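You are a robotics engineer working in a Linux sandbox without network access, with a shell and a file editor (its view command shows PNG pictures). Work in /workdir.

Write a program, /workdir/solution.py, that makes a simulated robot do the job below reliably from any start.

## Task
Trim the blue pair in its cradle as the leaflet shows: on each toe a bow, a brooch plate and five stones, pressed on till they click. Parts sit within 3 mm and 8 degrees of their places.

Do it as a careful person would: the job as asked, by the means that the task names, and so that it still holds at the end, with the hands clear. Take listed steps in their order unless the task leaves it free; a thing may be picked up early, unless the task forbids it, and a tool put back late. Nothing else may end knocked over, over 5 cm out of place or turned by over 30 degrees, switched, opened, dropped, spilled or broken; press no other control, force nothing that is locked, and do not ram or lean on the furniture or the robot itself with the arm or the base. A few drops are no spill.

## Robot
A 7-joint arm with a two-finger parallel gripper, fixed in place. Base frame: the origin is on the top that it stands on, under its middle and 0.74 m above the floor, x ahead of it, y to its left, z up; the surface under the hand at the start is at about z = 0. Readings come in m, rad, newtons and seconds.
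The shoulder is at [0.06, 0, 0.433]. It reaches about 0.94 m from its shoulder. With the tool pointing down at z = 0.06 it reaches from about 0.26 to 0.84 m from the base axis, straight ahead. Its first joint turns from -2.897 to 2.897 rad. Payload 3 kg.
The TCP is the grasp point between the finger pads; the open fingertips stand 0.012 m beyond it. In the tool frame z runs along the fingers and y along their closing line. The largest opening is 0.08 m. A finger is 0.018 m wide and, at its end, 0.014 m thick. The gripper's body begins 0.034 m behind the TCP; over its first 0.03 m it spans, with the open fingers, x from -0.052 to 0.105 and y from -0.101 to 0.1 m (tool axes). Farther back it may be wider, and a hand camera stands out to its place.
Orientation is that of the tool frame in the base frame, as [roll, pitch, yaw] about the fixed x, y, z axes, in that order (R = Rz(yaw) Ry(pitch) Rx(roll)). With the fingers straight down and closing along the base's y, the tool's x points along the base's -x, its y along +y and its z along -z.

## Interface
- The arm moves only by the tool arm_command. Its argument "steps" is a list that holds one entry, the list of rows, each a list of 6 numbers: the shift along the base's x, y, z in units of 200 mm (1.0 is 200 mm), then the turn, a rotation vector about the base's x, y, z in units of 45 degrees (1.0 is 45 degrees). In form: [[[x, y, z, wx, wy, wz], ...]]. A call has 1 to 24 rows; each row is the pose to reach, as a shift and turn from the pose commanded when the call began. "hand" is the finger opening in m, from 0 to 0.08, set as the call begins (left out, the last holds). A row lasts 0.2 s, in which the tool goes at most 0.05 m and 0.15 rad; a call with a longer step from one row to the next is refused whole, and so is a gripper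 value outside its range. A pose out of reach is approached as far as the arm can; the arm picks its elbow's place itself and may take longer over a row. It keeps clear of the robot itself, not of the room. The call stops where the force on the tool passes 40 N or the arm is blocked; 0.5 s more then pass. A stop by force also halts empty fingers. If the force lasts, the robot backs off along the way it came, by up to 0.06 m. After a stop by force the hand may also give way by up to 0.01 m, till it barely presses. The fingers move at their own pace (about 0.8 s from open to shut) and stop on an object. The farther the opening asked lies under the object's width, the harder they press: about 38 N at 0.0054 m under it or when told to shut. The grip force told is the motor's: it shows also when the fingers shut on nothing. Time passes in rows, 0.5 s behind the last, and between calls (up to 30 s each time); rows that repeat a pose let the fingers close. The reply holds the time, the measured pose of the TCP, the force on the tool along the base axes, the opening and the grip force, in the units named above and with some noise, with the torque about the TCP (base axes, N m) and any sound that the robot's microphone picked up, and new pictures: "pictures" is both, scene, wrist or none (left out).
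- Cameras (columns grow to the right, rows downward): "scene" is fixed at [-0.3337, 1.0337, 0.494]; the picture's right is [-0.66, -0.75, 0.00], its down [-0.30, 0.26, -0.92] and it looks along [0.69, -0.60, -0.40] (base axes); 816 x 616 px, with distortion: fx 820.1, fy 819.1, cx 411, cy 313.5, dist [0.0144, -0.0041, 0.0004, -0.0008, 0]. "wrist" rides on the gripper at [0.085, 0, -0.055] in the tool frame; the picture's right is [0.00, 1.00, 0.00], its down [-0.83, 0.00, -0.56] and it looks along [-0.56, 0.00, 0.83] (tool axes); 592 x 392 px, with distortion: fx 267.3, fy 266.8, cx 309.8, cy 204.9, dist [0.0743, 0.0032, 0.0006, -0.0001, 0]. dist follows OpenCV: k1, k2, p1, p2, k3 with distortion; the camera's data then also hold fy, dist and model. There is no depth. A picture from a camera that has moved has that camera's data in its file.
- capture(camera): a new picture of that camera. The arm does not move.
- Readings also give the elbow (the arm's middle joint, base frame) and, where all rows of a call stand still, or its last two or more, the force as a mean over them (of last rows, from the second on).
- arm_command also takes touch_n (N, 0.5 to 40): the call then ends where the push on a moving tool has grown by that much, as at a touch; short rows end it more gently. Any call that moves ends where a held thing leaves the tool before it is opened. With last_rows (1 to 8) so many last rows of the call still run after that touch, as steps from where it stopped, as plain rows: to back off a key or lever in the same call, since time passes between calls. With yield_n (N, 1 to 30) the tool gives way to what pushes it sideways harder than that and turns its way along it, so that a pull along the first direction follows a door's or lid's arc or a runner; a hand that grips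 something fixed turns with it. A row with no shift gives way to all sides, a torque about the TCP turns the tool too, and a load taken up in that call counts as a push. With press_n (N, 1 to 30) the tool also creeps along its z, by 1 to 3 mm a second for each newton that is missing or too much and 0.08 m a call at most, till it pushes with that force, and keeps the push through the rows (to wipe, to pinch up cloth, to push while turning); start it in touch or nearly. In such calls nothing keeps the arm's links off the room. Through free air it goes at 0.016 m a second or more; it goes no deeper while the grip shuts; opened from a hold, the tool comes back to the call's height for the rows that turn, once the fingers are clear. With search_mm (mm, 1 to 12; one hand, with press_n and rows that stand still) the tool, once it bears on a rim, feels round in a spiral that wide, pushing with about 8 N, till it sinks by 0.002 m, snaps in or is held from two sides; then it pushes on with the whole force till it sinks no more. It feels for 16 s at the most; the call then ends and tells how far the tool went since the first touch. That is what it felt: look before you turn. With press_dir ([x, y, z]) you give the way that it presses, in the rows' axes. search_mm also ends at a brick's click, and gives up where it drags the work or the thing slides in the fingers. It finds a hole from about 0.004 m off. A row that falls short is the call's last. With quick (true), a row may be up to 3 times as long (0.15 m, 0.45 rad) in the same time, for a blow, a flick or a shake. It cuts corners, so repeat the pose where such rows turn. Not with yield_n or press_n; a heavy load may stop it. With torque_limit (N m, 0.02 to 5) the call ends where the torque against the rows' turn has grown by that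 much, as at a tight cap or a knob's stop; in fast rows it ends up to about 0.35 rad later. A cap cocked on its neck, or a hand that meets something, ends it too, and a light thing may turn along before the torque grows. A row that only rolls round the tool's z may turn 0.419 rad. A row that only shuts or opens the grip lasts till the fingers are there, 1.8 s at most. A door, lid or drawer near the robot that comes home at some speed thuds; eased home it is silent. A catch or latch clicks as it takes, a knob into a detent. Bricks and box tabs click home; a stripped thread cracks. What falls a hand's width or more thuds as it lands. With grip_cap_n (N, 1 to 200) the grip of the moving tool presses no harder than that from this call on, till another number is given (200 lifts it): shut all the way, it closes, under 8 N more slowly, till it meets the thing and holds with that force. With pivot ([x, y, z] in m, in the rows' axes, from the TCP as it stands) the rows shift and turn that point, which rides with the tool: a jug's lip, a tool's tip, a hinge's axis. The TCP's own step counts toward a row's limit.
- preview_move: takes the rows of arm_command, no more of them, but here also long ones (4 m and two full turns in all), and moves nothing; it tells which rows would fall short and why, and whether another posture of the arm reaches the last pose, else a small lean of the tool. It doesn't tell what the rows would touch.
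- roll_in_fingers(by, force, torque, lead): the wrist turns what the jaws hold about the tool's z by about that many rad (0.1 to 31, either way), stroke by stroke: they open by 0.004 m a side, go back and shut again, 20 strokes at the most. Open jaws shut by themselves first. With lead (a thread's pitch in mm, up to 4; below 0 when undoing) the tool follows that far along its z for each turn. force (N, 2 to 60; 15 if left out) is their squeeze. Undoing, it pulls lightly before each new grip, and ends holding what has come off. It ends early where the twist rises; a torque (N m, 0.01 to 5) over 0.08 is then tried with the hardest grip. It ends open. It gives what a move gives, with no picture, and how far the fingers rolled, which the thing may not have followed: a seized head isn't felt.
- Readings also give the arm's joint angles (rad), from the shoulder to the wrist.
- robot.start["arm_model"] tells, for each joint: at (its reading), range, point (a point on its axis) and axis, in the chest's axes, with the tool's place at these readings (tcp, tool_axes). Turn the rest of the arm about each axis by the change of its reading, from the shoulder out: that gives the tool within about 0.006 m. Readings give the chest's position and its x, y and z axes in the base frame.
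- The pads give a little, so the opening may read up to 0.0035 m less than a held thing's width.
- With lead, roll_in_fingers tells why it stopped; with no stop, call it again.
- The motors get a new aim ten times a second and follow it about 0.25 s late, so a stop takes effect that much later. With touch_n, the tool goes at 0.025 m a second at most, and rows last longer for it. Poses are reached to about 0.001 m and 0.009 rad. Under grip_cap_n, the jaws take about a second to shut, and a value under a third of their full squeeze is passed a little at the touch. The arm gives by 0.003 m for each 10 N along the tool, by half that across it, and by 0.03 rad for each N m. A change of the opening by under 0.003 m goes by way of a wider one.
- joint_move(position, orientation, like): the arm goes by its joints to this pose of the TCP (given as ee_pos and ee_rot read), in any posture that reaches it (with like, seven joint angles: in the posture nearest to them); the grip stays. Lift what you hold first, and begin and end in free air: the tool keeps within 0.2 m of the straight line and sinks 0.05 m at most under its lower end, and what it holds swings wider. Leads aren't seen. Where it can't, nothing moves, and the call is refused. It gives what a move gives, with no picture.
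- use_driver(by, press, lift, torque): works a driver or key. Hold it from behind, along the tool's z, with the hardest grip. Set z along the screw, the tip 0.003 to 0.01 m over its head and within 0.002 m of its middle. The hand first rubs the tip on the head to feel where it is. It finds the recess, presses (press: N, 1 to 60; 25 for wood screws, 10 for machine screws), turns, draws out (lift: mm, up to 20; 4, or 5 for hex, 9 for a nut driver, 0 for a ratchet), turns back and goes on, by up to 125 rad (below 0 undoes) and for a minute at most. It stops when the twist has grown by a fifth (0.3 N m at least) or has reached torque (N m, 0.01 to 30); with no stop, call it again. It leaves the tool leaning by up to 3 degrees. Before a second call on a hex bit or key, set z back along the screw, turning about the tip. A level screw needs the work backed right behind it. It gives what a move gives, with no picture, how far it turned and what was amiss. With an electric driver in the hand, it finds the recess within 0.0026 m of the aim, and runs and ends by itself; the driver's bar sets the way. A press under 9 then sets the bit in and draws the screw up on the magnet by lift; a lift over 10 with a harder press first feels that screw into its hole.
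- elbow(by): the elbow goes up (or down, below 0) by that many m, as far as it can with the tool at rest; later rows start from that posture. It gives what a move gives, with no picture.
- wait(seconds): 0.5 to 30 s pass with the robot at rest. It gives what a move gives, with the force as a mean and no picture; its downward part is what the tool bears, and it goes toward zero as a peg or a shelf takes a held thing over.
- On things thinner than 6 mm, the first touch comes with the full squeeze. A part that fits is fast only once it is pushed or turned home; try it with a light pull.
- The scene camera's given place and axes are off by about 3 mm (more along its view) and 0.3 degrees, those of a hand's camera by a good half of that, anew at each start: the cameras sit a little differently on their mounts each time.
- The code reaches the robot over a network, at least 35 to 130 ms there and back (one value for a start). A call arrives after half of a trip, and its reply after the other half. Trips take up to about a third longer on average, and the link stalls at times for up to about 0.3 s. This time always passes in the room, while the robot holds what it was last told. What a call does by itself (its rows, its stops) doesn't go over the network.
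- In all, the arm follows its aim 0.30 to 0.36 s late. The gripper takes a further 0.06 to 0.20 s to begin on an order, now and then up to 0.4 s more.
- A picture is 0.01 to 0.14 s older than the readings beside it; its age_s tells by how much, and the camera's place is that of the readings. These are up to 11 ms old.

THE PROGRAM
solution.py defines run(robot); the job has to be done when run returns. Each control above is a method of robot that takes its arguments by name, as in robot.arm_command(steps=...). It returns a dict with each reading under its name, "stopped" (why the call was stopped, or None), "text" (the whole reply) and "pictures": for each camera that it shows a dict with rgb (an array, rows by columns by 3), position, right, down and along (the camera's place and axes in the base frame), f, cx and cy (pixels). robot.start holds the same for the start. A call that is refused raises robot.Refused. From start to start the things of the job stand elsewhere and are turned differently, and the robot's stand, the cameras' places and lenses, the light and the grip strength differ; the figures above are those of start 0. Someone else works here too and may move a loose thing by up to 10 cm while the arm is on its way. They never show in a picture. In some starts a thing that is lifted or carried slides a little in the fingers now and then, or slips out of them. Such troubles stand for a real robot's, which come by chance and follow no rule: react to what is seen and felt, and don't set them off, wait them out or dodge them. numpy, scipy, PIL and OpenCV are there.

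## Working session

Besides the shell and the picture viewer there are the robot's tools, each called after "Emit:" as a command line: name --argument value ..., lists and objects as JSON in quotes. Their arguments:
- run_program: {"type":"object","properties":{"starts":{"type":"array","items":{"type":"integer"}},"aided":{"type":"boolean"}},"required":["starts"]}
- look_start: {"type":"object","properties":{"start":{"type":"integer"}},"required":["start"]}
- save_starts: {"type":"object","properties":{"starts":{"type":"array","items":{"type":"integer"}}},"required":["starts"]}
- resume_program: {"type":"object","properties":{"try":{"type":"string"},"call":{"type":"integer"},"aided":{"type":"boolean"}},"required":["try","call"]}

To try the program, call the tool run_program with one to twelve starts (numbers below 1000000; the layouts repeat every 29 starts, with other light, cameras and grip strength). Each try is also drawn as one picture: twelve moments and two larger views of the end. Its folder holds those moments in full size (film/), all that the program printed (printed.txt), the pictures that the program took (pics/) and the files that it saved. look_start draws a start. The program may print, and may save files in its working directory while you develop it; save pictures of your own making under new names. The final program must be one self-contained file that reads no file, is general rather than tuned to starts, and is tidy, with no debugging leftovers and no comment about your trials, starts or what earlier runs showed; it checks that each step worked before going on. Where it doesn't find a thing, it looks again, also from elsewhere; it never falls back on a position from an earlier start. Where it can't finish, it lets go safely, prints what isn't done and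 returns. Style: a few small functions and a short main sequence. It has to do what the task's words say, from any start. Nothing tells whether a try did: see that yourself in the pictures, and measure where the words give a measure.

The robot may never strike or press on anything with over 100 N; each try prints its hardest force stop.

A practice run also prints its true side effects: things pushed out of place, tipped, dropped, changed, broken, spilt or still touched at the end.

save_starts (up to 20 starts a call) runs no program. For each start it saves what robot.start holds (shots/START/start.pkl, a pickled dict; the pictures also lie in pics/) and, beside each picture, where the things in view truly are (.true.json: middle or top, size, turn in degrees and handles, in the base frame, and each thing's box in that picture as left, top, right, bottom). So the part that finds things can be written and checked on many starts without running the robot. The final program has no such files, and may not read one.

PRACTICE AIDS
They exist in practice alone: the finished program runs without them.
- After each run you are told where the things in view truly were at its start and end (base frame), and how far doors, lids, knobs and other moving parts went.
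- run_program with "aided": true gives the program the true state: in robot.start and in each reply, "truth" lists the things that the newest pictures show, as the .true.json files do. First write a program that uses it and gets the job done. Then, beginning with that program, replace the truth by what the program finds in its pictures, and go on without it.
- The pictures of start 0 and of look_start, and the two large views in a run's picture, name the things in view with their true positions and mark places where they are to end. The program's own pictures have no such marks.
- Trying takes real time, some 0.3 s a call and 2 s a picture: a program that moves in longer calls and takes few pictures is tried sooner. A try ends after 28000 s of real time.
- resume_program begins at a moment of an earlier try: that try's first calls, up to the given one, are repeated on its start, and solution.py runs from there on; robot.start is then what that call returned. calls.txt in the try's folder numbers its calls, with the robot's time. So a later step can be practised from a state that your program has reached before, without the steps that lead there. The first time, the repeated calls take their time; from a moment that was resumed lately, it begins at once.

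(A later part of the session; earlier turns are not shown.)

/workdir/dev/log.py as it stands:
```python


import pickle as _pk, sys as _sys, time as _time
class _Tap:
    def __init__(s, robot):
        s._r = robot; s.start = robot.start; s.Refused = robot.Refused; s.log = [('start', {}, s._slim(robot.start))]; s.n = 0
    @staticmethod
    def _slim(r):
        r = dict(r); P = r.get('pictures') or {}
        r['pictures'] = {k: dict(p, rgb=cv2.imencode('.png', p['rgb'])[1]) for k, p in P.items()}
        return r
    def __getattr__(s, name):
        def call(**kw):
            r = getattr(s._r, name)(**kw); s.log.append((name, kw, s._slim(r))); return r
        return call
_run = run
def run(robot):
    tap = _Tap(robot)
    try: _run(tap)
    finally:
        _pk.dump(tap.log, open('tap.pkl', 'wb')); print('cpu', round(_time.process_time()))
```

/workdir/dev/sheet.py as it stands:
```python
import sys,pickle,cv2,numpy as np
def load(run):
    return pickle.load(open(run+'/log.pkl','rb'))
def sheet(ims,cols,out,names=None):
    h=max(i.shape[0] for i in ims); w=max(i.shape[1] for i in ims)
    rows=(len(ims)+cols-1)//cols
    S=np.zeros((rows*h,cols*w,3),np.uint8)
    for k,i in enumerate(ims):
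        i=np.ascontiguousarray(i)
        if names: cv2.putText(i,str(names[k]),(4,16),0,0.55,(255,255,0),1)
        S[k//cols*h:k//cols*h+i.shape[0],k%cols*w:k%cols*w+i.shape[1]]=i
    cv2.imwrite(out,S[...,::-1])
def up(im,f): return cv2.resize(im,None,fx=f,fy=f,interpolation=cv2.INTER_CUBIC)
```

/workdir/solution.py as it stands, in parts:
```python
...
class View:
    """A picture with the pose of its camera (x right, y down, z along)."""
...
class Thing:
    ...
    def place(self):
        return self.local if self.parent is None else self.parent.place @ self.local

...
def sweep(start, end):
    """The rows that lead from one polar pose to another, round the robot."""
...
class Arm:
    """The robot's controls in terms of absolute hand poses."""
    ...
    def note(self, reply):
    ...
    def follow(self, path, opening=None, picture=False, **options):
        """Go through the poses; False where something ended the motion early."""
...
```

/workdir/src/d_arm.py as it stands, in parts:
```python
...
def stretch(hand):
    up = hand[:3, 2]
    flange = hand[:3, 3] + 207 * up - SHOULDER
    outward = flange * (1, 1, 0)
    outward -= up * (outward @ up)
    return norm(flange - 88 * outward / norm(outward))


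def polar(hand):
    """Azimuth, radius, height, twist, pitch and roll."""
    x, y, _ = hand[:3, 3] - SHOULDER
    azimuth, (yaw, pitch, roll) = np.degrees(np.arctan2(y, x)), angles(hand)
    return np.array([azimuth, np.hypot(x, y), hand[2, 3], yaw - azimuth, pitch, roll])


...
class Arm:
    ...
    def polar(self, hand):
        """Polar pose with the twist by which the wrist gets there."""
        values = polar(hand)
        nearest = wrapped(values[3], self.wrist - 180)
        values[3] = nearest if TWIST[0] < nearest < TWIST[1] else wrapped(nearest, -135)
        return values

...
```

Emit:
run_program --starts '[30,32,42,44,54,57,55,37]' --aided true

```text
start 30: the program ran to its end; ended at 99 s after 35 calls; force stops 0; side effects: none; picture: runs/010_start30/film.png
truly, at the start (base frame, m): shoe cradle middle [0.341, 0.278, 0.027], turned 87.0 degrees; blue left shoe middle [0.362, -0.172, 0.063], turned -76.0 degrees; blue right shoe middle [0.524, 0.03, 0.06], turned -97.0 degrees; white bow middle [0.23, 0.58, 0.024], turned -90.0 degrees; gold brooch plate middle [0.373, 0.58, 0.025], turned -90.0 degrees; white bow middle [0.298, 0.58, 0.024], turned -90.0 degrees; gold brooch plate middle [0.447, 0.58, 0.025], turned -90.0 degrees; pink stone middle [0.472, 0.446, 0.015], turned -56.0 degrees; pink stone middle [0.438, 0.675, 0.015], turned 102.0 degrees; pink stone middle [0.267, 0.425, 0.015], turned -57.0 degrees; pink stone middle [0.193, 0.421, 0.015], turned -161.0 degrees; green centre stone middle [0.135, 0.415, 0.009], turned -86.0 degrees; pink stone middle [0.288, 0.661, 0.015], turned 36.0 degrees; pink stone middle [0.176, 0.31, 0.015], turned -101.0 degrees; pink stone middle [0.508, 0.429, 0.015],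 turned -76.0 degrees; pink stone middle [0.345, 0.654, 0.015], turned 118.0 degrees
truly, at the end (base frame, m): shoe cradle middle [0.341, 0.278, 0.027], turned 87.0 degrees; blue left shoe middle [0.362, -0.172, 0.063], turned -76.0 degrees; blue right shoe middle [0.524, 0.03, 0.06], turned -97.0 degrees; white bow middle [0.23, 0.58, 0.024], turned -90.0 degrees; gold brooch plate middle [0.373, 0.58, 0.025], turned -90.0 degrees; white bow middle [0.298, 0.58, 0.024], turned -90.0 degrees; gold brooch plate middle [0.447, 0.58, 0.025], turned -90.0 degrees; pink stone middle [0.472, 0.446, 0.015], turned -56.0 degrees; pink stone middle [0.438, 0.675, 0.015], turned 102.0 degrees; pink stone middle [0.267, 0.425, 0.015], turned -57.0 degrees; pink stone middle [0.193, 0.421, 0.015], turned -161.0 degrees; green centre stone middle [0.135, 0.415, 0.009], turned -86.0 degrees; pink stone middle [0.288, 0.661, 0.015], turned 36.0 degrees; pink stone middle [0.176, 0.31, 0.015], turned -101.0 degrees; pink stone middle [0.508, 0.429, 0.015], turned -76.0 degrees; pink stone middle [0.345, 0.654, 0.015], turned 118.0 degrees
cpu 8

start 32: the program ran to its end; ended at 104 s after 38 calls; force stops 0; side effects: none; picture: runs/010_start32/film.png
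truly, at the start (base frame, m): shoe cradle middle [0.395, -0.001, 0.027], turned -171.0 degrees; blue left shoe middle [0.424, -0.347, 0.063], turned -79.0 degrees; blue right shoe middle [0.368, -0.2, 0.063], turned 90.0 degrees; white bow middle [0.23, 0.38, 0.024], turned -90.0 degrees; gold brooch plate middle [0.373, 0.38, 0.025], turned -90.0 degrees; white bow middle [0.298, 0.38, 0.024], turned -90.0 degrees; gold brooch plate middle [0.447, 0.38, 0.025], turned -90.0 degrees; pink stone middle [0.318, 0.477, 0.015], turned 79.0 degrees; pink stone middle [0.311, 0.25, 0.015], turned -147.0 degrees; pink stone middle [0.407, 0.246, 0.015], turned -77.0 degrees; pink stone middle [0.405, 0.197, 0.015], turned 73.0 degrees; green centre stone middle [0.173, 0.322, 0.018], turned 80.0 degrees; pink stone middle [0.518, 0.291, 0.015], turned 48.0 degrees; pink stone middle [0.229, 0.323, 0.015], turned -17.0 degrees; pink stone middle [0.225, 0.217, 0.015], turned -16.0 degrees; pink stone middle [0.451, 0.445, 0.015], turned 162.0 degrees
truly, at the end (base frame, m): shoe cradle middle [0.395, -0.001, 0.027], turned -171.0 degrees; blue left shoe middle [0.424, -0.347, 0.063], turned -79.0 degrees; blue right shoe middle [0.368, -0.2, 0.063], turned 90.0 degrees; white bow middle [0.23, 0.38, 0.024], turned -90.0 degrees; gold brooch plate middle [0.373, 0.38, 0.025], turned -90.0 degrees; white bow middle [0.298, 0.38, 0.024], turned -90.0 degrees; gold brooch plate middle [0.447, 0.38, 0.025], turned -90.0 degrees; pink stone middle [0.318, 0.477, 0.015], turned 79.0 degrees; pink stone middle [0.311, 0.25, 0.015], turned -147.0 degrees; pink stone middle [0.407, 0.246, 0.015], turned -77.0 degrees; pink stone middle [0.405, 0.197, 0.015], turned 73.0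 degrees; green centre stone middle [0.173, 0.322, 0.018], turned 80.0 degrees; pink stone middle [0.518, 0.291, 0.015], turned 48.0 degrees; pink stone middle [0.229, 0.323, 0.015], turned -17.0 degrees; pink stone middle [0.225, 0.217, 0.015], turned -16.0 degrees; pink stone middle [0.451, 0.445, 0.015], turned 162.0 degrees
cpu 7

start 42: the program ran to its end; ended at 93 s after 37 calls; force stops 0; side effects: none; picture: runs/010_start42/film.png
truly, at the start (base frame, m): shoe cradle middle [0.375, 0.22, 0.027], turned -90.0 degrees; blue left shoe middle [0.378, -0.165, 0.063], turned 95.0 degrees; blue right shoe middle [0.368, 0.0, 0.063], turned 90.0 degrees; white bow middle [0.23, 0.58, 0.024], turned -90.0 degrees; gold brooch plate middle [0.373, 0.58, 0.025], turned -90.0 degrees; white bow middle [0.298, 0.58, 0.024], turned -90.0 degrees; gold brooch plate middle [0.447, 0.58, 0.025], turned -90.0 degrees; pink stone middle [0.339, 0.456, 0.015], turned -64.0 degrees; pink stone middle [0.126, 0.438, 0.007], turned -90.0 degrees; pink stone middle [0.437, 0.68, 0.015], turned 134.0 degrees; pink stone middle [0.225, 0.647, 0.015], turned -15.0 degrees; green centre stone middle [0.344, 0.375, 0.018], turned -66.0 degrees; pink stone middle [0.171, 0.547, 0.015], turned 9.0 degrees; pink stone middle [0.453, 0.43, 0.015], turned 74.0 degrees; pink stone middle [0.494, 0.378, 0.015], turned -178.0 degrees; pink stone middle [0.211, 0.192, 0.015], turned 42.0 degrees
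truly, at the end (base frame, m): shoe cradle middle [0.375, 0.22, 0.027], turned -90.0 degrees; blue left shoe middle [0.378, -0.165, 0.063], turned 95.0 degrees; blue right shoe middle [0.368, 0.0, 0.063], turned 90.0 degrees; white bow middle [0.23, 0.58, 0.024], turned -90.0 degrees; gold brooch plate middle [0.373, 0.58, 0.025], turned -90.0 degrees; white bow middle [0.298, 0.58, 0.024], turned -90.0 degrees; gold brooch plate middle [0.447, 0.58, 0.025], turned -90.0 degrees; pink stone middle [0.339, 0.456, 0.015], turned -64.0 degrees; pink stone middle [0.126, 0.438, 0.007], turned -90.0 degrees; pink stone middle [0.437, 0.68, 0.015], turned 134.0 degrees; pink stone middle [0.225, 0.647, 0.015], turned -15.0 degrees; green centre stone middle [0.344, 0.375, 0.018], turned -66.0 degrees; pink stone middle [0.171, 0.547, 0.015], turned 9.0 degrees; pink stone middle [0.453, 0.43, 0.015], turned 74.0 degrees; pink stone middle [0.494, 0.378, 0.015], turned -178.0 degrees; pink stone middle [0.211, 0.192, 0.015], turned 42.0 degrees
the arm was stopped: out of reach pink stone [437. 680.   9.]
the arm was stopped: out of reach pink stone [437. 680.   9.]
the arm was stopped: out of reach centre stone [344. 375.   9.]
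the arm was stopped: out of reach centre stone [344. 375.   9.]
the arm was stopped: out of reach bow [298. 580.  21.]
the arm was stopped: out of reach bow [298. 580.  21.]
the arm was stopped: out of reach brooch plate [447. 580.  21.]
the arm was stopped: out of reach brooch plate [447. 580.  21.]
cpu 8

start 44: the program ran to its end; ended at 101 s after 34 calls; force stops 0; side effects: none; picture: runs/010_start44/film.png
truly, at the start (base frame, m): shoe cradle middle [0.415, -0.096, 0.027], turned -126.0 degrees; blue left shoe middle [0.179, -0.342, 0.063], turned 45.0 degrees; blue right shoe middle [0.26, -0.261, 0.063], turned 45.0 degrees; white bow middle [0.573, 0.247, 0.024], turned -135.0 degrees; gold brooch plate middle [0.674, 0.146, 0.025], turned -135.0 degrees; white bow middle [0.621, 0.199, 0.024], turned -135.0 degrees; gold brooch plate middle [0.726, 0.094, 0.025], turned -135.0 degrees; pink stone middle [0.503, 0.143, 0.015], turned -121.0 degrees; pink stone middle [0.446, 0.147, 0.015], turned -138.0 degrees; pink stone middle [0.602, 0.022, 0.015], turned -84.0 degrees; pink stone middle [0.688, 0.006, 0.015], turned -148.0 degrees; green centre stone middle [0.361, 0.122, 0.018], turned -99.0 degrees; pink stone middle [0.43, 0.229, 0.006], turned 108.0 degrees; pink stone middle [0.485, 0.286, 0.006], turned 97.0 degrees; pink stone middle [0.489, 0.234, 0.015], turned 16.0 degrees; pink stone middle [0.784, 0.158, 0.015], turned 79.0 degrees
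truly, at the end (base frame, m): shoe cradle middle [0.415, -0.096, 0.027], turned -126.0 degrees; blue left shoe middle [0.179, -0.342, 0.063], turned 45.0 degrees; blue right shoe middle [0.26, -0.261, 0.063], turned 45.0 degrees; white bow middle [0.573, 0.247, 0.024], turned -135.0 degrees; gold brooch plate middle [0.674, 0.146, 0.025], turned -135.0 degrees; white bow middle [0.621, 0.199, 0.024], turned -135.0 degrees; gold brooch plate middle [0.726, 0.094, 0.025], turned -135.0 degrees; pink stone middle [0.503, 0.143, 0.015], turned -121.0 degrees; pink stone middle [0.446, 0.147, 0.015], turned -138.0 degrees; pink stone middle [0.602, 0.022, 0.015], turned -84.0 degrees; pink stone middle [0.688, 0.006, 0.015], turned -148.0 degrees; green centre stone middle [0.361, 0.122, 0.018], turned -99.0 degrees; pink stone middle [0.43, 0.229, 0.006], turned 108.0 degrees; pink stone middle [0.485, 0.286, 0.006], turned 97.0 degrees; pink stone middle [0.489, 0.234, 0.015], turned 16.0 degrees; pink stone middle [0.784, 0.158, 0.015], turned 79.0 degrees
cpu 7

start 54: the program ran to its end; ended at 129 s after 41 calls; force stops 0; side effects: none; picture: runs/010_start54/film.png
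truly, at the start (base frame, m): shoe cradle middle [0.375, 0.22, 0.027], turned -90.0 degrees; blue left shoe middle [0.321, -0.161, 0.063], turned 92.0 degrees; blue right shoe middle [0.42, -0.009, 0.063], turned 69.0 degrees; white bow middle [0.23, 0.58, 0.024], turned -90.0 degrees; gold brooch plate middle [0.373, 0.58, 0.025], turned -90.0 degrees; white bow middle [0.298, 0.58, 0.024], turned -90.0 degrees; gold brooch plate middle [0.447, 0.58, 0.025], turned -90.0 degrees; pink stone middle [0.148, 0.428, 0.006], turned -89.0 degrees; pink stone middle [0.389, 0.504, 0.015], turned -166.0 degrees; pink stone middle [0.237, 0.452, 0.015], turned 174.0 degrees; pink stone middle [0.367, 0.361, 0.015], turned 15.0 degrees; green centre stone middle [0.178, 0.224, 0.018], turned 96.0 degrees; pink stone middle [0.519, 0.443, 0.015], turned 3.0 degrees; pink stone middle [0.263, 0.48, 0.015], turned 153.0 degrees; pink stone middle [0.33, 0.402, 0.015], turned -160.0 degrees; pink stone middle [0.517, 0.415, 0.015], turned -89.0 degrees
truly, at the end (base frame, m): shoe cradle middle [0.375, 0.22, 0.027], turned -90.0 degrees; blue left shoe middle [0.321, -0.161, 0.063], turned 92.0 degrees; blue right shoe middle [0.42, -0.009, 0.063], turned 69.0 degrees; white bow middle [0.23, 0.58, 0.024], turned -90.0 degrees; gold brooch plate middle [0.373, 0.58, 0.025], turned -90.0 degrees; white bow middle [0.298, 0.58, 0.024], turned -90.0 degrees; gold brooch plate middle [0.447, 0.58, 0.025], turned -90.0 degrees; pink stone middle [0.148, 0.428, 0.006], turned -89.0 degrees; pink stone middle [0.389, 0.504, 0.015], turned -166.0 degrees; pink stone middle [0.237, 0.452, 0.015], turned 174.0 degrees; pink stone middle [0.367, 0.361, 0.015], turned 15.0 degrees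; green centre stone middle [0.178, 0.224, 0.018], turned 96.0 degrees; pink stone middle [0.519, 0.443, 0.015], turned 3.0 degrees; pink stone middle [0.263, 0.48, 0.015], turned 153.0 degrees; pink stone middle [0.33, 0.402, 0.015], turned -160.0 degrees; pink stone middle [0.517, 0.415, 0.015], turned -89.0 degrees
cpu 10

start 57: the program ran to its end; ended at 98 s after 35 calls; force stops 0; side effects: none; picture: runs/010_start57/film.png
truly, at the start (base frame, m): shoe cradle middle [0.562, 0.032, 0.027], turned -135.0 degrees; blue left shoe middle [0.349, -0.275, 0.063], turned 53.0 degrees; blue right shoe middle [0.395, -0.061, 0.063], turned 51.0 degrees; white bow middle [0.714, 0.389, 0.024], turned -135.0 degrees; gold brooch plate middle [0.815, 0.288, 0.025], turned -135.0 degrees; white bow middle [0.762, 0.341, 0.024], turned -135.0 degrees; gold brooch plate middle [0.868, 0.235, 0.025], turned -135.0 degrees; pink stone middle [0.409, 0.136, 0.015], turned 75.0 degrees; pink stone middle [0.651, 0.421, 0.015], turned -148.0 degrees; pink stone middle [0.762, 0.028, 0.015], turned 13.0 degrees; pink stone middle [0.788, 0.099, 0.015], turned -102.0 degrees; green centre stone middle [0.532, 0.384, 0.009], turned -128.0 degrees; pink stone middle [0.823, 0.153, 0.015], turned -123.0 degrees; pink stone middle [0.514, 0.265, 0.015], turned 35.0 degrees; pink stone middle [0.587, 0.267, 0.015], turned 39.0 degrees; pink stone middle [0.552, 0.273, 0.015], turned 134.0 degrees
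truly, at the end (base frame, m): shoe cradle middle [0.562, 0.032, 0.027], turned -135.0 degrees; blue left shoe middle [0.349, -0.275, 0.063], turned 53.0 degrees; blue right shoe middle [0.395, -0.061, 0.063], turned 51.0 degrees; white bow middle [0.714, 0.389, 0.024], turned -135.0 degrees; gold brooch plate middle [0.815, 0.288, 0.025], turned -135.0 degrees; white bow middle [0.762, 0.341, 0.024], turned -135.0 degrees; gold brooch plate middle [0.868, 0.235, 0.025], turned -135.0 degrees; pink stone middle [0.409, 0.136, 0.015], turned 75.0 degrees; pink stone middle [0.651, 0.421, 0.015], turned -148.0 degrees; pink stone middle [0.762, 0.028, 0.015], turned 13.0 degrees; pink stone middle [0.788, 0.099, 0.015], turned -102.0 degrees; green centre stone middle [0.532, 0.384, 0.009], turned -128.0 degrees; pink stone middle [0.823, 0.153, 0.015], turned -123.0 degrees; pink stone middle [0.514, 0.265, 0.015], turned 35.0 degrees; pink stone middle [0.587, 0.267, 0.015], turned 39.0 degrees; pink stone middle [0.552, 0.273, 0.015], turned 134.0 degrees
cpu 7

start 55: the program ran to its end; ended at 103 s after 35 calls; force stops 0; side effects: none; picture: runs/010_start55/film.png
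truly, at the start (base frame, m): shoe cradle middle [0.491, -0.039, 0.027], turned -135.0 degrees; blue left shoe middle [0.23, -0.318, 0.063], turned 36.0 degrees; blue right shoe middle [0.363, -0.244, 0.063], turned -125.0 degrees; white bow middle [0.644, 0.318, 0.024], turned -135.0 degrees; gold brooch plate middle [0.745, 0.217, 0.025], turned -135.0 degrees; white bow middle [0.692, 0.27, 0.024], turned -135.0 degrees; gold brooch plate middle [0.797, 0.165, 0.025], turned -135.0 degrees; pink stone middle [0.857, 0.235, 0.015], turned -40.0 degrees; pink stone middle [0.637, 0.124, 0.015], turned 121.0 degrees; pink stone middle [0.474, 0.273, 0.006], turned -146.0 degrees; pink stone middle [0.702, 0.044, 0.015], turned 172.0 degrees; green centre stone middle [0.398, 0.124, 0.018], turned 83.0 degrees; pink stone middle [0.648, 0.058, 0.015], turned 79.0 degrees; pink stone middle [0.367, 0.073, 0.015], turned 26.0 degrees; pink stone middle [0.679, 0.027, 0.015], turned 144.0 degrees; pink stone middle [0.577, 0.141, 0.015], turned -14.0 degrees
truly, at the end (base frame, m): shoe cradle middle [0.491, -0.039, 0.027], turned -135.0 degrees; blue left shoe middle [0.23, -0.318, 0.063], turned 36.0 degrees; blue right shoe middle [0.363, -0.244, 0.063], turned -125.0 degrees; white bow middle [0.644, 0.318, 0.024], turned -135.0 degrees; gold brooch plate middle [0.745, 0.217, 0.025], turned -135.0 degrees; white bow middle [0.692, 0.27, 0.024], turned -135.0 degrees; gold brooch plate middle [0.797, 0.165, 0.025], turned -135.0 degrees; pink stone middle [0.857, 0.235, 0.015], turned -40.0 degrees; pink stone middle [0.637, 0.124, 0.015], turned 121.0 degrees; pink stone middle [0.474, 0.273, 0.006], turned -146.0 degrees; pink stone middle [0.702, 0.044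, 0.015], turned 172.0 degrees; green centre stone middle [0.398, 0.124, 0.018], turned 83.0 degrees; pink stone middle [0.648, 0.058, 0.015], turned 79.0 degrees; pink stone middle [0.367, 0.073, 0.015], turned 26.0 degrees; pink stone middle [0.679, 0.027, 0.015], turned 144.0 degrees; pink stone middle [0.577, 0.141, 0.015], turned -14.0 degrees
cpu 6

start 37: the program ran to its end; ended at 103 s after 38 calls; force stops 0; side effects: none; picture: runs/010_start37/film.png
truly, at the start (base frame, m): shoe cradle middle [0.413, 0.186, 0.027], turned 179.0 degrees; blue left shoe middle [0.449, -0.15, 0.063], turned -88.0 degrees; blue right shoe middle [0.365, -0.037, 0.063], turned 95.0 degrees; white bow middle [0.23, 0.58, 0.024], turned -90.0 degrees; gold brooch plate middle [0.373, 0.58, 0.025], turned -90.0 degrees; white bow middle [0.298, 0.58, 0.024], turned -90.0 degrees; gold brooch plate middle [0.447, 0.58, 0.025], turned -90.0 degrees; pink stone middle [0.441, 0.419, 0.015], turned -51.0 degrees; pink stone middle [0.48, 0.441, 0.015], turned -17.0 degrees; pink stone middle [0.144, 0.456, 0.006], turned -44.0 degrees; pink stone middle [0.305, 0.639, 0.015], turned 7.0 degrees; green centre stone middle [0.206, 0.643, 0.018], turned -17.0 degrees; pink stone middle [0.199, 0.469, 0.015], turned 2.0 degrees; pink stone middle [0.311, 0.364, 0.015], turned 21.0 degrees; pink stone middle [0.228, 0.207, 0.015], turned 109.0 degrees; pink stone middle [0.23, 0.368, 0.015], turned -118.0 degrees
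truly, at the end (base frame, m): shoe cradle middle [0.413, 0.186, 0.027], turned 179.0 degrees; blue left shoe middle [0.449, -0.15, 0.063], turned -88.0 degrees; blue right shoe middle [0.365, -0.037, 0.063], turned 95.0 degrees; white bow middle [0.23, 0.58, 0.024], turned -90.0 degrees; gold brooch plate middle [0.373, 0.58, 0.025], turned -90.0 degrees; white bow middle [0.298, 0.58, 0.024], turned -90.0 degrees; gold brooch plate middle [0.447, 0.58, 0.025], turned -90.0 degrees; pink stone middle [0.441, 0.419, 0.015], turned -51.0 degrees; pink stone middle [0.48, 0.441, 0.015], turned -17.0 degrees; pink stone middle [0.144, 0.456, 0.006], turned -44.0 degrees; pink stone middle [0.305, 0.639, 0.015], turned 7.0 degrees; green centre stone middle [0.206, 0.643, 0.018], turned -17.0 degrees; pink stone middle [0.199, 0.469, 0.015], turned 2.0 degrees; pink stone middle [0.311, 0.364, 0.015], turned 21.0 degrees; pink stone middle [0.228, 0.207, 0.015], turned 109.0 degrees; pink stone middle [0.23, 0.368, 0.015], turned -118.0 degrees
cpu 7
```

```bash
cd /workdir
cat >> dev/lib.py <<'E'
class Rec:
    def __init__(s,run):
        s.log=pickle.load(open(f'/workdir/runs/{run}/tap.pkl','rb')); s.start=s.full(s.log[0][2]); s.arm=Arm(s); s.truth=s.start.get('truth')
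    def full(s,r):
        r=dict(r); r['pictures']={k:dict(p,rgb=cv2.imdecode(p['rgb'],1)) for k,p in r['pictures'].items()}; return r
    def view(s,k):
        r=s.full(s.log[k][2]); s.arm.note(r); v=View(r['pictures']['wrist'],s.arm.place@s.arm.mount); v.hand=s.arm.place; v.k=k; v.kw=s.log[k][1]; return v
    def tagged(s,t): return [s.view(k) for k,l in enumerate(s.log) if l[1].get('tag')==t]
    def shots(s): return [k for k,l in enumerate(s.log) if k and 'wrist' in l[2]['pictures']]
R10=['010_start%d'%i for i in (30,32,42,44,54,57,55,37)]
E
cat > dev/t2.py <<'E'
from lib import *
r=Rec('010_start42')
for k,(n,kw,rp) in enumerate(r.log):
    if 'out of reach' in rp['text']:
        print(k,len(kw['steps'][0]),[l[:150] for l in rp['text'].split('\n') if 'reach' in l],rp['joint angles'],rp['ee_pos'],r.log[k-1][2].get('joint angles'),r.log[k-1][2].get('ee_pos')); 
        if k>33: break
ims=[]
for n in R10[:4]:
    r=Rec(n); ims+=[v.rgb.astype(np.uint8) for v in r.tagged('over')+r.tagged('station')[:2]+r.tagged('cradle')[:1]]
sheet([cv2.resize(i,None,fx=0.8,fy=0.8,interpolation=cv2.INTER_AREA) for i in ims],4,'v/a.png')
E
python3 dev/t2.py
```

```text
29 23 ['out of reach, approached as far as the arm can: row 6 (row 6: joint 2, 7 at its end (1 is at the shoulder); short by 0.033 m and 0.035 rad)'] [-1.075, 1.723, 1.168, 2.789, -1.993, 1.578, 2.075] [0.2642, 0.2441, 0.1153] [-1.126, 1.396, 0.956, 2.902, -2.136, 1.262, 2.075] [0.2214, 0.1857, 0.0756]
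30 19 ['out of reach, approached as far as the arm can: row 1 (row 1: joint 2, 7 at its end (1 is at the shoulder); short by 0.027 m and 0.035 rad)'] [-1.063, 1.728, 1.175, 2.777, -1.99, 1.578, 2.075] [0.2674, 0.2471, 0.1154] [-1.075, 1.723, 1.168, 2.789, -1.993, 1.578, 2.075] [0.2642, 0.2441, 0.1153]
31 11 ['out of reach, approached as far as the arm can: row 1 (row 1: joint 2, 7 at its end (1 is at the shoulder); short by 0.021 m and 0.122 rad)'] [-1.063, 1.728, 1.176, 2.773, -1.988, 1.576, 2.072] [0.2697, 0.2474, 0.1153] [-1.063, 1.728, 1.175, 2.777, -1.99, 1.578, 2.075] [0.2674, 0.2471, 0.1154]
32 11 ['out of reach, approached as far as the arm can: row 1 (row 1: joint 2, 7 at its end (1 is at the shoulder); short by 0.021 m and 0.122 rad)'] [-1.066, 1.73, 1.175, 2.772, -1.988, 1.571, 2.072] [0.2705, 0.2476, 0.1153] [-1.063, 1.728, 1.176, 2.773, -1.988, 1.576, 2.072] [0.2697, 0.2474, 0.1153]
33 14 ['out of reach, approached as far as the arm can: row 1 (row 1: joint 2, 7 at its end (1 is at the shoulder); short by 0.029 m and 0.052 rad)'] [-1.058, 1.733, 1.182, 2.759, -1.983, 1.573, 2.07] [0.2739, 0.2498, 0.1153] [-1.066, 1.73, 1.175, 2.772, -1.988, 1.571, 2.072] [0.2705, 0.2476, 0.1153]
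35 15 ['out of reach, approached as far as the arm can: row 1 (row 1: joint 2, 7 at its end (1 is at the shoulder); short by 0.028 m and 0.017 rad)'] [-1.04, 1.726, 1.189, 2.745, -1.97, 1.555, 2.072] [0.2764, 0.2546, 0.1153] None None
```

View /workdir/v/a.png

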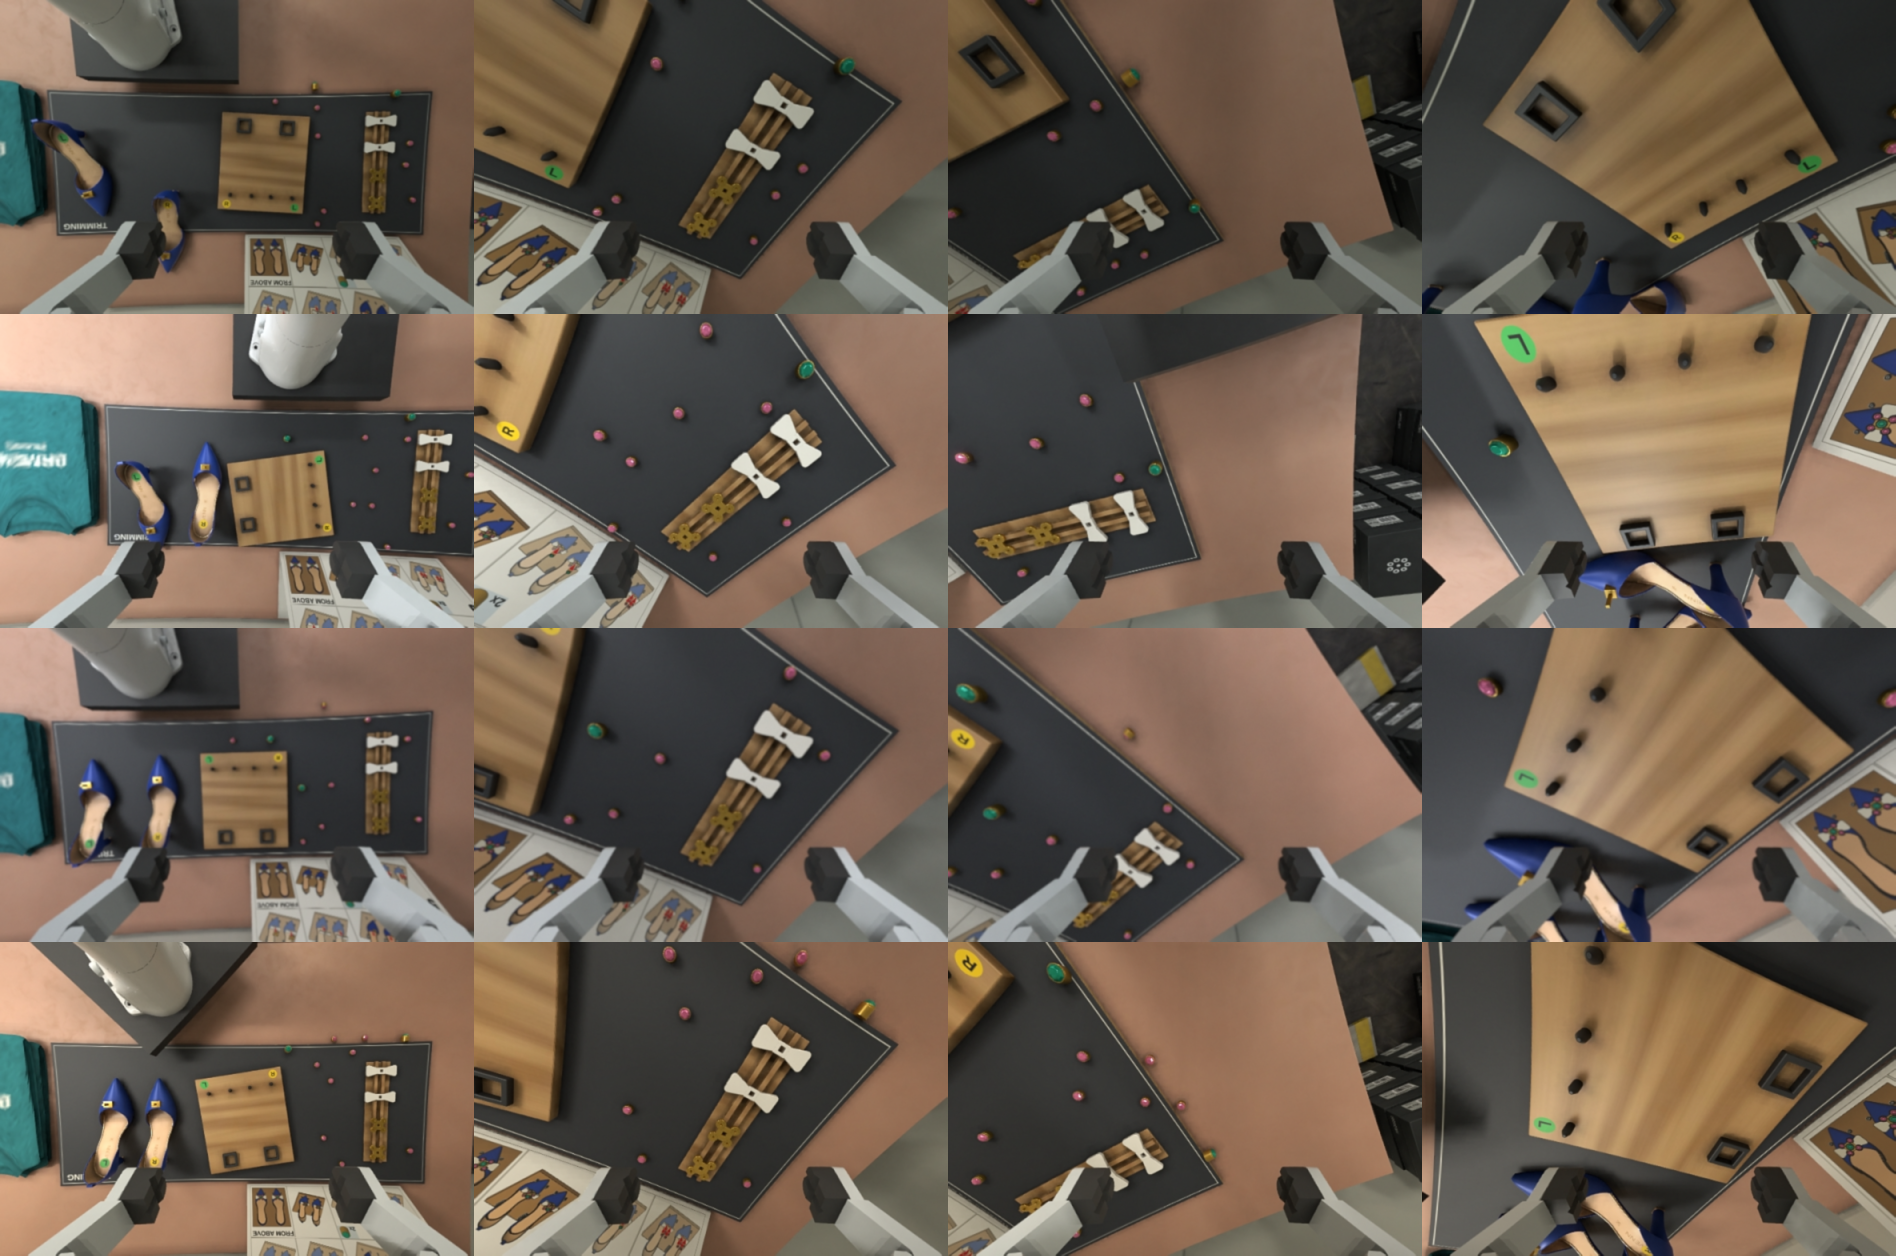

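```bash
cd /workdir; cat > dev/t3.py <<'E'
from lib import *
np.set_printoptions(precision=2)
for n,lo,hi in (('010_start42',20,30),('010_start37',0,50),('010_start54',0,50)):
    r=Rec(n)
    for k,(nm,kw,rp) in enumerate(r.log):
        if 'ee_pos' in rp and lo<=k<hi:
            r.arm.note(rp); P=r.arm.polar(r.arm.place)
            if n[-2:]=='42' or P[1]<270 or abs(rp['joint angles'][4])>0.5: print(n[-2:],k,kw.get('tag',''),P.round(0),round(stretch(r.arm.place)),rp['joint angles'],rp['elbow'][2])
E
python3 dev/t3.py
```

```text
42 20 left shoe [-31. 328. 150.  36.   0.   0.] 252 [-0.675, 0.148, 0.093, 2.915, -0.176, 0.079, -0.499] 0.7331
42 21 right shoe [  0. 336. 147.  -0.  -0.  -0.] 260 [-0.29, 0.18, 0.188, 2.878, -0.387, 0.093, 0.283] 0.7319
42 23 right shoe [  0. 254. 127.  -0.  15.   0.] 238 [-0.456, 0.178, 0.363, 2.953, -0.297, 0.298, 0.206] 0.726
42 24  [ 51. 418. 128.  -3.   6.  -0.] 362 [0.241, 0.436, 0.534, 2.532, -0.625, 0.4, 0.506] 0.6897
42 25 pink stone [ 80. 508.  40.  -5.  -0.  -0.] 459 [0.862, 0.829, 0.4, 2.15, -0.986, 0.353, 0.791] 0.5911
42 26 pink stone [ 80. 457.  42. -49.   0.  -0.] 413 [1.038, 0.716, 0.197, 2.327, -0.867, 0.171, 1.524] 0.6157
42 27 pink stone [ 60. 304.  52.  30.  -0.   0.] 277 [0.504, 0.623, 0.218, 2.576, -1.902, 0.129, 1.019] 0.6425
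42 28 pink stone [ 49. 246.  76. -64.   0.   0.] 218 [-1.126, 1.396, 0.956, 2.902, -2.136, 1.262, 2.075] 0.4412
42 29  [ 50. 318. 115. -69.   0.  -0.] 256 [-1.075, 1.723, 1.168, 2.789, -1.993, 1.578, 2.075] 0.3527
37 8 station [ 84. 309. 230. -98.  10.   0.] 218 [1.038, -0.279, 0.496, 2.981, 0.705, 0.471, 1.131] 0.7562
37 12 station [-18. 331. 233. 138.  10.  -0.] 216 [0.103, -0.244, -0.559, 2.972, -0.806, 0.316, -1.78] 0.7557
37 16 cradle [ 24. 399. 162.  94.   0.  -0.] 317 [-0.272, 0.267, 0.571, 2.684, -0.565, 0.269, -1.225] 0.7223
37 17 cradle [ 28. 426. 163. 180.   0.  -0.] 343 [-0.51, 0.421, 0.84, 2.567, -0.848, 0.415, -2.536] 0.6972
37 19 left shoe [-23. 391. 153. 205.  -0.  -0.] 312 [-1.213, 0.319, 0.651, 2.679, -0.75, 0.281, -3.035] 0.7115
37 21 left shoe [-19. 452. 147. 202.   0.   0.] 372 [-1.087, 0.452, 0.621, 2.485, -0.763, 0.374, -2.969] 0.6875
37 25 right shoe [ -9. 253. 131.  14.  15.  -0.] 235 [-0.468, 0.147, 0.241, 2.957, -0.384, 0.318, 0.07] 0.7338
37 27 pink stone [ 79. 527.  47.  -4.   0.   0.] 475 [0.831, 0.84, 0.436, 2.103, -0.922, 0.403, 0.707] 0.5906
37 28 pink stone [ 77. 478.  41. -47.   0.   0.] 431 [0.967, 0.744, 0.243, 2.269, -0.852, 0.218, 1.459] 0.6139
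54 8 station [  82.  323.  230. -112.   10.    0.] 222 [0.909, -0.26, 0.621, 2.955, 0.794, 0.435, 1.311] 0.7546
54 12 station [-18. 332. 230. 137.  10.  -0.] 218 [0.009, -0.218, -0.436, 2.974, -0.731, 0.288, -1.817] 0.7581
54 16 cradle [ 31. 385. 162.  94.  -0.   0.] 304 [-0.367, 0.284, 0.749, 2.709, -0.716, 0.291, -1.119] 0.7194
54 17 cradle [ 35. 409. 162. 180.  -0.   0.] 328 [-0.552, 0.473, 0.974, 2.597, -1.0, 0.468, -2.436] 0.6943
54 21 left shoe [-39. 263. 132.  41.  15.   0.] 235 [-0.869, 0.155, 0.126, 2.929, -0.689, 0.319, -0.093] 0.7326
54 24  [ 48. 428. 151. -35.  -0.   0.] 347 [0.264, 0.34, 0.464, 2.588, -0.576, 0.284, 1.033] 0.7084
54 25 pink stone [ 72. 482.  41. -42.  -0.   0.] 435 [0.841, 0.756, 0.271, 2.25, -0.895, 0.239, 1.395] 0.6069
54 26 pink stone [ 76. 441.  43. -76.   0.   0.] 397 [1.1, 0.679, 0.086, 2.405, -0.702, 0.075, 1.866] 0.6279
54 27 centre stone [ 49. 275.  78. -64.  -0.  -0.] 238 [1.107, 0.506, -0.365, 2.923, -0.579, -0.309, 1.604] 0.6738
54 29  [ 52. 272. 144.  33.   8.  -0.] 221 [0.093, 0.143, 0.642, 2.955, -0.826, 0.246, 0.052] 0.7369
54 30 centre stone [ 56. 270.  84. 124.  15.  -0.] 222 [0.175, 0.483, 0.585, 2.791, -2.126, 0.503, -0.326] 0.6848
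54 31 pink stone [ 49. 641.  50.  86.   0.   0.] 581 [0.314, 1.068, 0.574, 1.676, -0.866, 0.679, -0.995] 0.5251
54 32  [ 47. 644. 182.  28.   0.   0.] 558 [0.295, 0.733, 0.56, 1.815, -0.539, 0.754, -0.162] 0.6211
54 34 centre stone [ 53. 301.  77. -38.   0.  -0.] 260 [1.161, 0.525, -0.408, 2.801, -0.937, -0.246, 1.463] 0.6684
54 36  [ 55. 283. 146.  46.   8.  -0.] 228 [0.183, 0.145, 0.606, 2.929, -0.871, 0.257, -0.113] 0.7363
54 37 centre stone [ 56. 267.  85. 124.  15.  -0.] 219 [0.246, 0.454, 0.518, 2.791, -2.14, 0.459, -0.293] 0.6864
54 38 bow [ 70. 693.  63.  20.  -0.   0.] 627 [0.777, 1.124, 0.532, 1.457, -0.721, 0.761, 0.024] 0.5077
54 39 bow [ 67. 648.  65.  -7.   0.  -0.] 583 [0.756, 0.981, 0.433, 1.688, -0.644, 0.625, 0.508] 0.548
```

```bash
cd /workdir; sed -n 26,32p runs/010_start42/calls.txt | cut -c1-150; cat > dev/e9.py <<'E'
def run(robot):
    robot.start['pictures']={'wrist':dict(position=[0,0,0],right=[1,0,0],down=[0,1,0],along=[0,0,1])}
    arm = Arm(robot)
    np.set_printoptions(precision=2,suppress=True)
    def show(t): print(t, arm.reply['t'], arm.polar(arm.place).round(0)[:4], np.array(arm.reply['joint angles']), arm.reply['elbow'][2], 'OUT' if 'out of reach' in arm.reply['text'] else '')
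    def el(): arm.note(robot.elbow(by=0.4)); show('elbow')
    def to(*p): arm.follow(sweep(arm.polar(arm.aim), np.array(p,float))); show('to')
    show('start'); el(); el()
    to(50,330,190,0,0,0); el()
    to(50,330,100,0,0,0); to(50,240,60,0,0,0); to(50,230,21,0,0,0); to(50,230,21,90,0,0); to(50,240,70,90,0,0); to(50,330,150,90,0,0); to(75,500,150,90,0,0); to(75,500,40,0,0,0); to(75,500,130,0,0,0); el()
    to(60,304,130,30,0,0); to(60,304,52,30,0,0); to(49,246,76,-64,0,0); to(50,330,150,-64,0,0)
E
cat src/[a-e]_*.py dev/e9.py > solution.py
```

```text
26 70.5 s arm_command
27 75.7 s arm_command
28 81.0 s arm_command
29 83.7 s arm_command
30 84.9 s arm_command
31 86.2 s arm_command
32 87.4 s arm_command
```

Emit:
resume_program --try "runs/010_start42" --call 29 --aided true

```text
start 42: the program ran to its end; ended at 117 s after 18 calls; force stops 0; side effects: none; picture: runs/011_start42/film.png
truly, at the start (base frame, m): shoe cradle middle [0.375, 0.22, 0.027], turned -90.0 degrees; blue left shoe middle [0.378, -0.165, 0.063], turned 95.0 degrees; blue right shoe middle [0.368, 0.0, 0.063], turned 90.0 degrees; white bow middle [0.23, 0.58, 0.024], turned -90.0 degrees; gold brooch plate middle [0.373, 0.58, 0.025], turned -90.0 degrees; white bow middle [0.298, 0.58, 0.024], turned -90.0 degrees; gold brooch plate middle [0.447, 0.58, 0.025], turned -90.0 degrees; pink stone middle [0.339, 0.456, 0.015], turned -64.0 degrees; pink stone middle [0.126, 0.438, 0.007], turned -90.0 degrees; pink stone middle [0.437, 0.68, 0.015], turned 134.0 degrees; pink stone middle [0.225, 0.647, 0.015], turned -15.0 degrees; green centre stone middle [0.344, 0.375, 0.018], turned -66.0 degrees; pink stone middle [0.171, 0.547, 0.015], turned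 9.0 degrees; pink stone middle [0.453, 0.43, 0.015], turned 74.0 degrees; pink stone middle [0.494, 0.378, 0.015], turned -178.0 degrees; pink stone middle [0.211, 0.192, 0.015], turned 42.0 degrees
truly, at the end (base frame, m): shoe cradle middle [0.375, 0.22, 0.027], turned -90.0 degrees; blue left shoe middle [0.378, -0.165, 0.063], turned 95.0 degrees; blue right shoe middle [0.368, 0.0, 0.063], turned 90.0 degrees; white bow middle [0.23, 0.58, 0.024], turned -90.0 degrees; gold brooch plate middle [0.373, 0.58, 0.025], turned -90.0 degrees; white bow middle [0.298, 0.58, 0.024], turned -90.0 degrees; gold brooch plate middle [0.447, 0.58, 0.025], turned -90.0 degrees; pink stone middle [0.339, 0.456, 0.015], turned -64.0 degrees; pink stone middle [0.126, 0.438, 0.007], turned -90.0 degrees; pink stone middle [0.437, 0.68, 0.015], turned 134.0 degrees; pink stone middle [0.225, 0.647, 0.015], turned -15.0 degrees; green centre stone middle [0.344, 0.375, 0.018], turned -66.0 degrees; pink stone middle [0.171, 0.547, 0.015], turned 9.0 degrees; pink stone middle [0.453, 0.43, 0.015], turned 74.0 degrees; pink stone middle [0.494, 0.378, 0.015], turned -178.0 degrees; pink stone middle [0.211, 0.192, 0.015], turned 42.0 degrees
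start 82.9 [ 50. 318. 115. -69.] [-1.07  1.72  1.17  2.79 -1.99  1.58  2.07] 0.3514 OUT
elbow 84.0 [ 50. 318. 115. -69.] [-1.07  1.72  1.17  2.79 -2.    1.58  2.07] 0.3514 OUT
elbow 85.2 [ 50. 318. 115. -69.] [-1.07  1.72  1.17  2.79 -2.    1.58  2.07] 0.3514 OUT
to 88.0 [ 51. 328. 189.  -1.] [-0.98  1.37  1.45  2.81 -1.61  1.34  0.94] 0.4842 
elbow 89.8 [ 51. 328. 189.  -1.] [-0.92  0.81  1.46  2.81 -1.37  0.83  0.91] 0.6433 OUT
to 91.2 [ 50. 327. 100.  -1.] [-0.6   0.92  1.04  2.69 -1.71  0.76  1.1 ] 0.5925 
to 92.5 [ 51. 240.  61.  -1.] [-0.64  0.94  0.84  2.82 -2.07  0.75  1.28] 0.5751 
to 93.6 [ 51. 240.  58.  -1.] [-0.64  0.94  0.83  2.82 -2.08  0.75  1.28] 0.5719 OUT
to 94.6 [ 51. 240.  58.  -1.] [-0.64  0.94  0.83  2.82 -2.08  0.75  1.28] 0.5719 OUT
to 95.6 [ 51. 240.  58.  -1.] [-0.64  0.94  0.83  2.82 -2.08  0.75  1.28] 0.5719 OUT
to 96.6 [ 51. 239.  60.   0.] [-0.64  0.94  0.83  2.82 -2.07  0.74  1.26] 0.5746 OUT
to 100.6 [ 75. 500. 148.  90.] [ 0.06  1.06  1.18  2.26 -1.37  0.96 -0.73] 0.5572 
to 104.0 [ 75. 502.  40.  -0.] [ 0.24  1.19  0.92  2.12 -1.53  0.83  0.9 ] 0.5043 
to 105.5 [ 75. 499. 130.   0.] [ 0.1   1.03  1.1   2.25 -1.36  0.9   0.84] 0.5655 
elbow 108.0 [ 75. 500. 130.   0.] [ 1.25  0.47  0.04  2.36 -0.06  0.31  0.04] 0.6769 OUT
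to 110.5 [ 60. 305. 130.  30.] [ 1.03  0.22 -0.04  2.96 -0.26 -0.04 -0.33] 0.7231 
to 111.9 [ 60. 304.  52.  30.] [ 1.12  0.59 -0.11  2.83 -0.22 -0.29 -0.33] 0.6497 
to 115.7 [ 49. 246.  76. -65.] [ 0.67  0.52  0.27  3.01  0.36 -0.39  0.83] 0.6688 
to 117.3 [ 50. 329. 148. -64.] [ 1.19  0.17 -0.21  2.9   0.37  0.09  0.86] 0.7307
```

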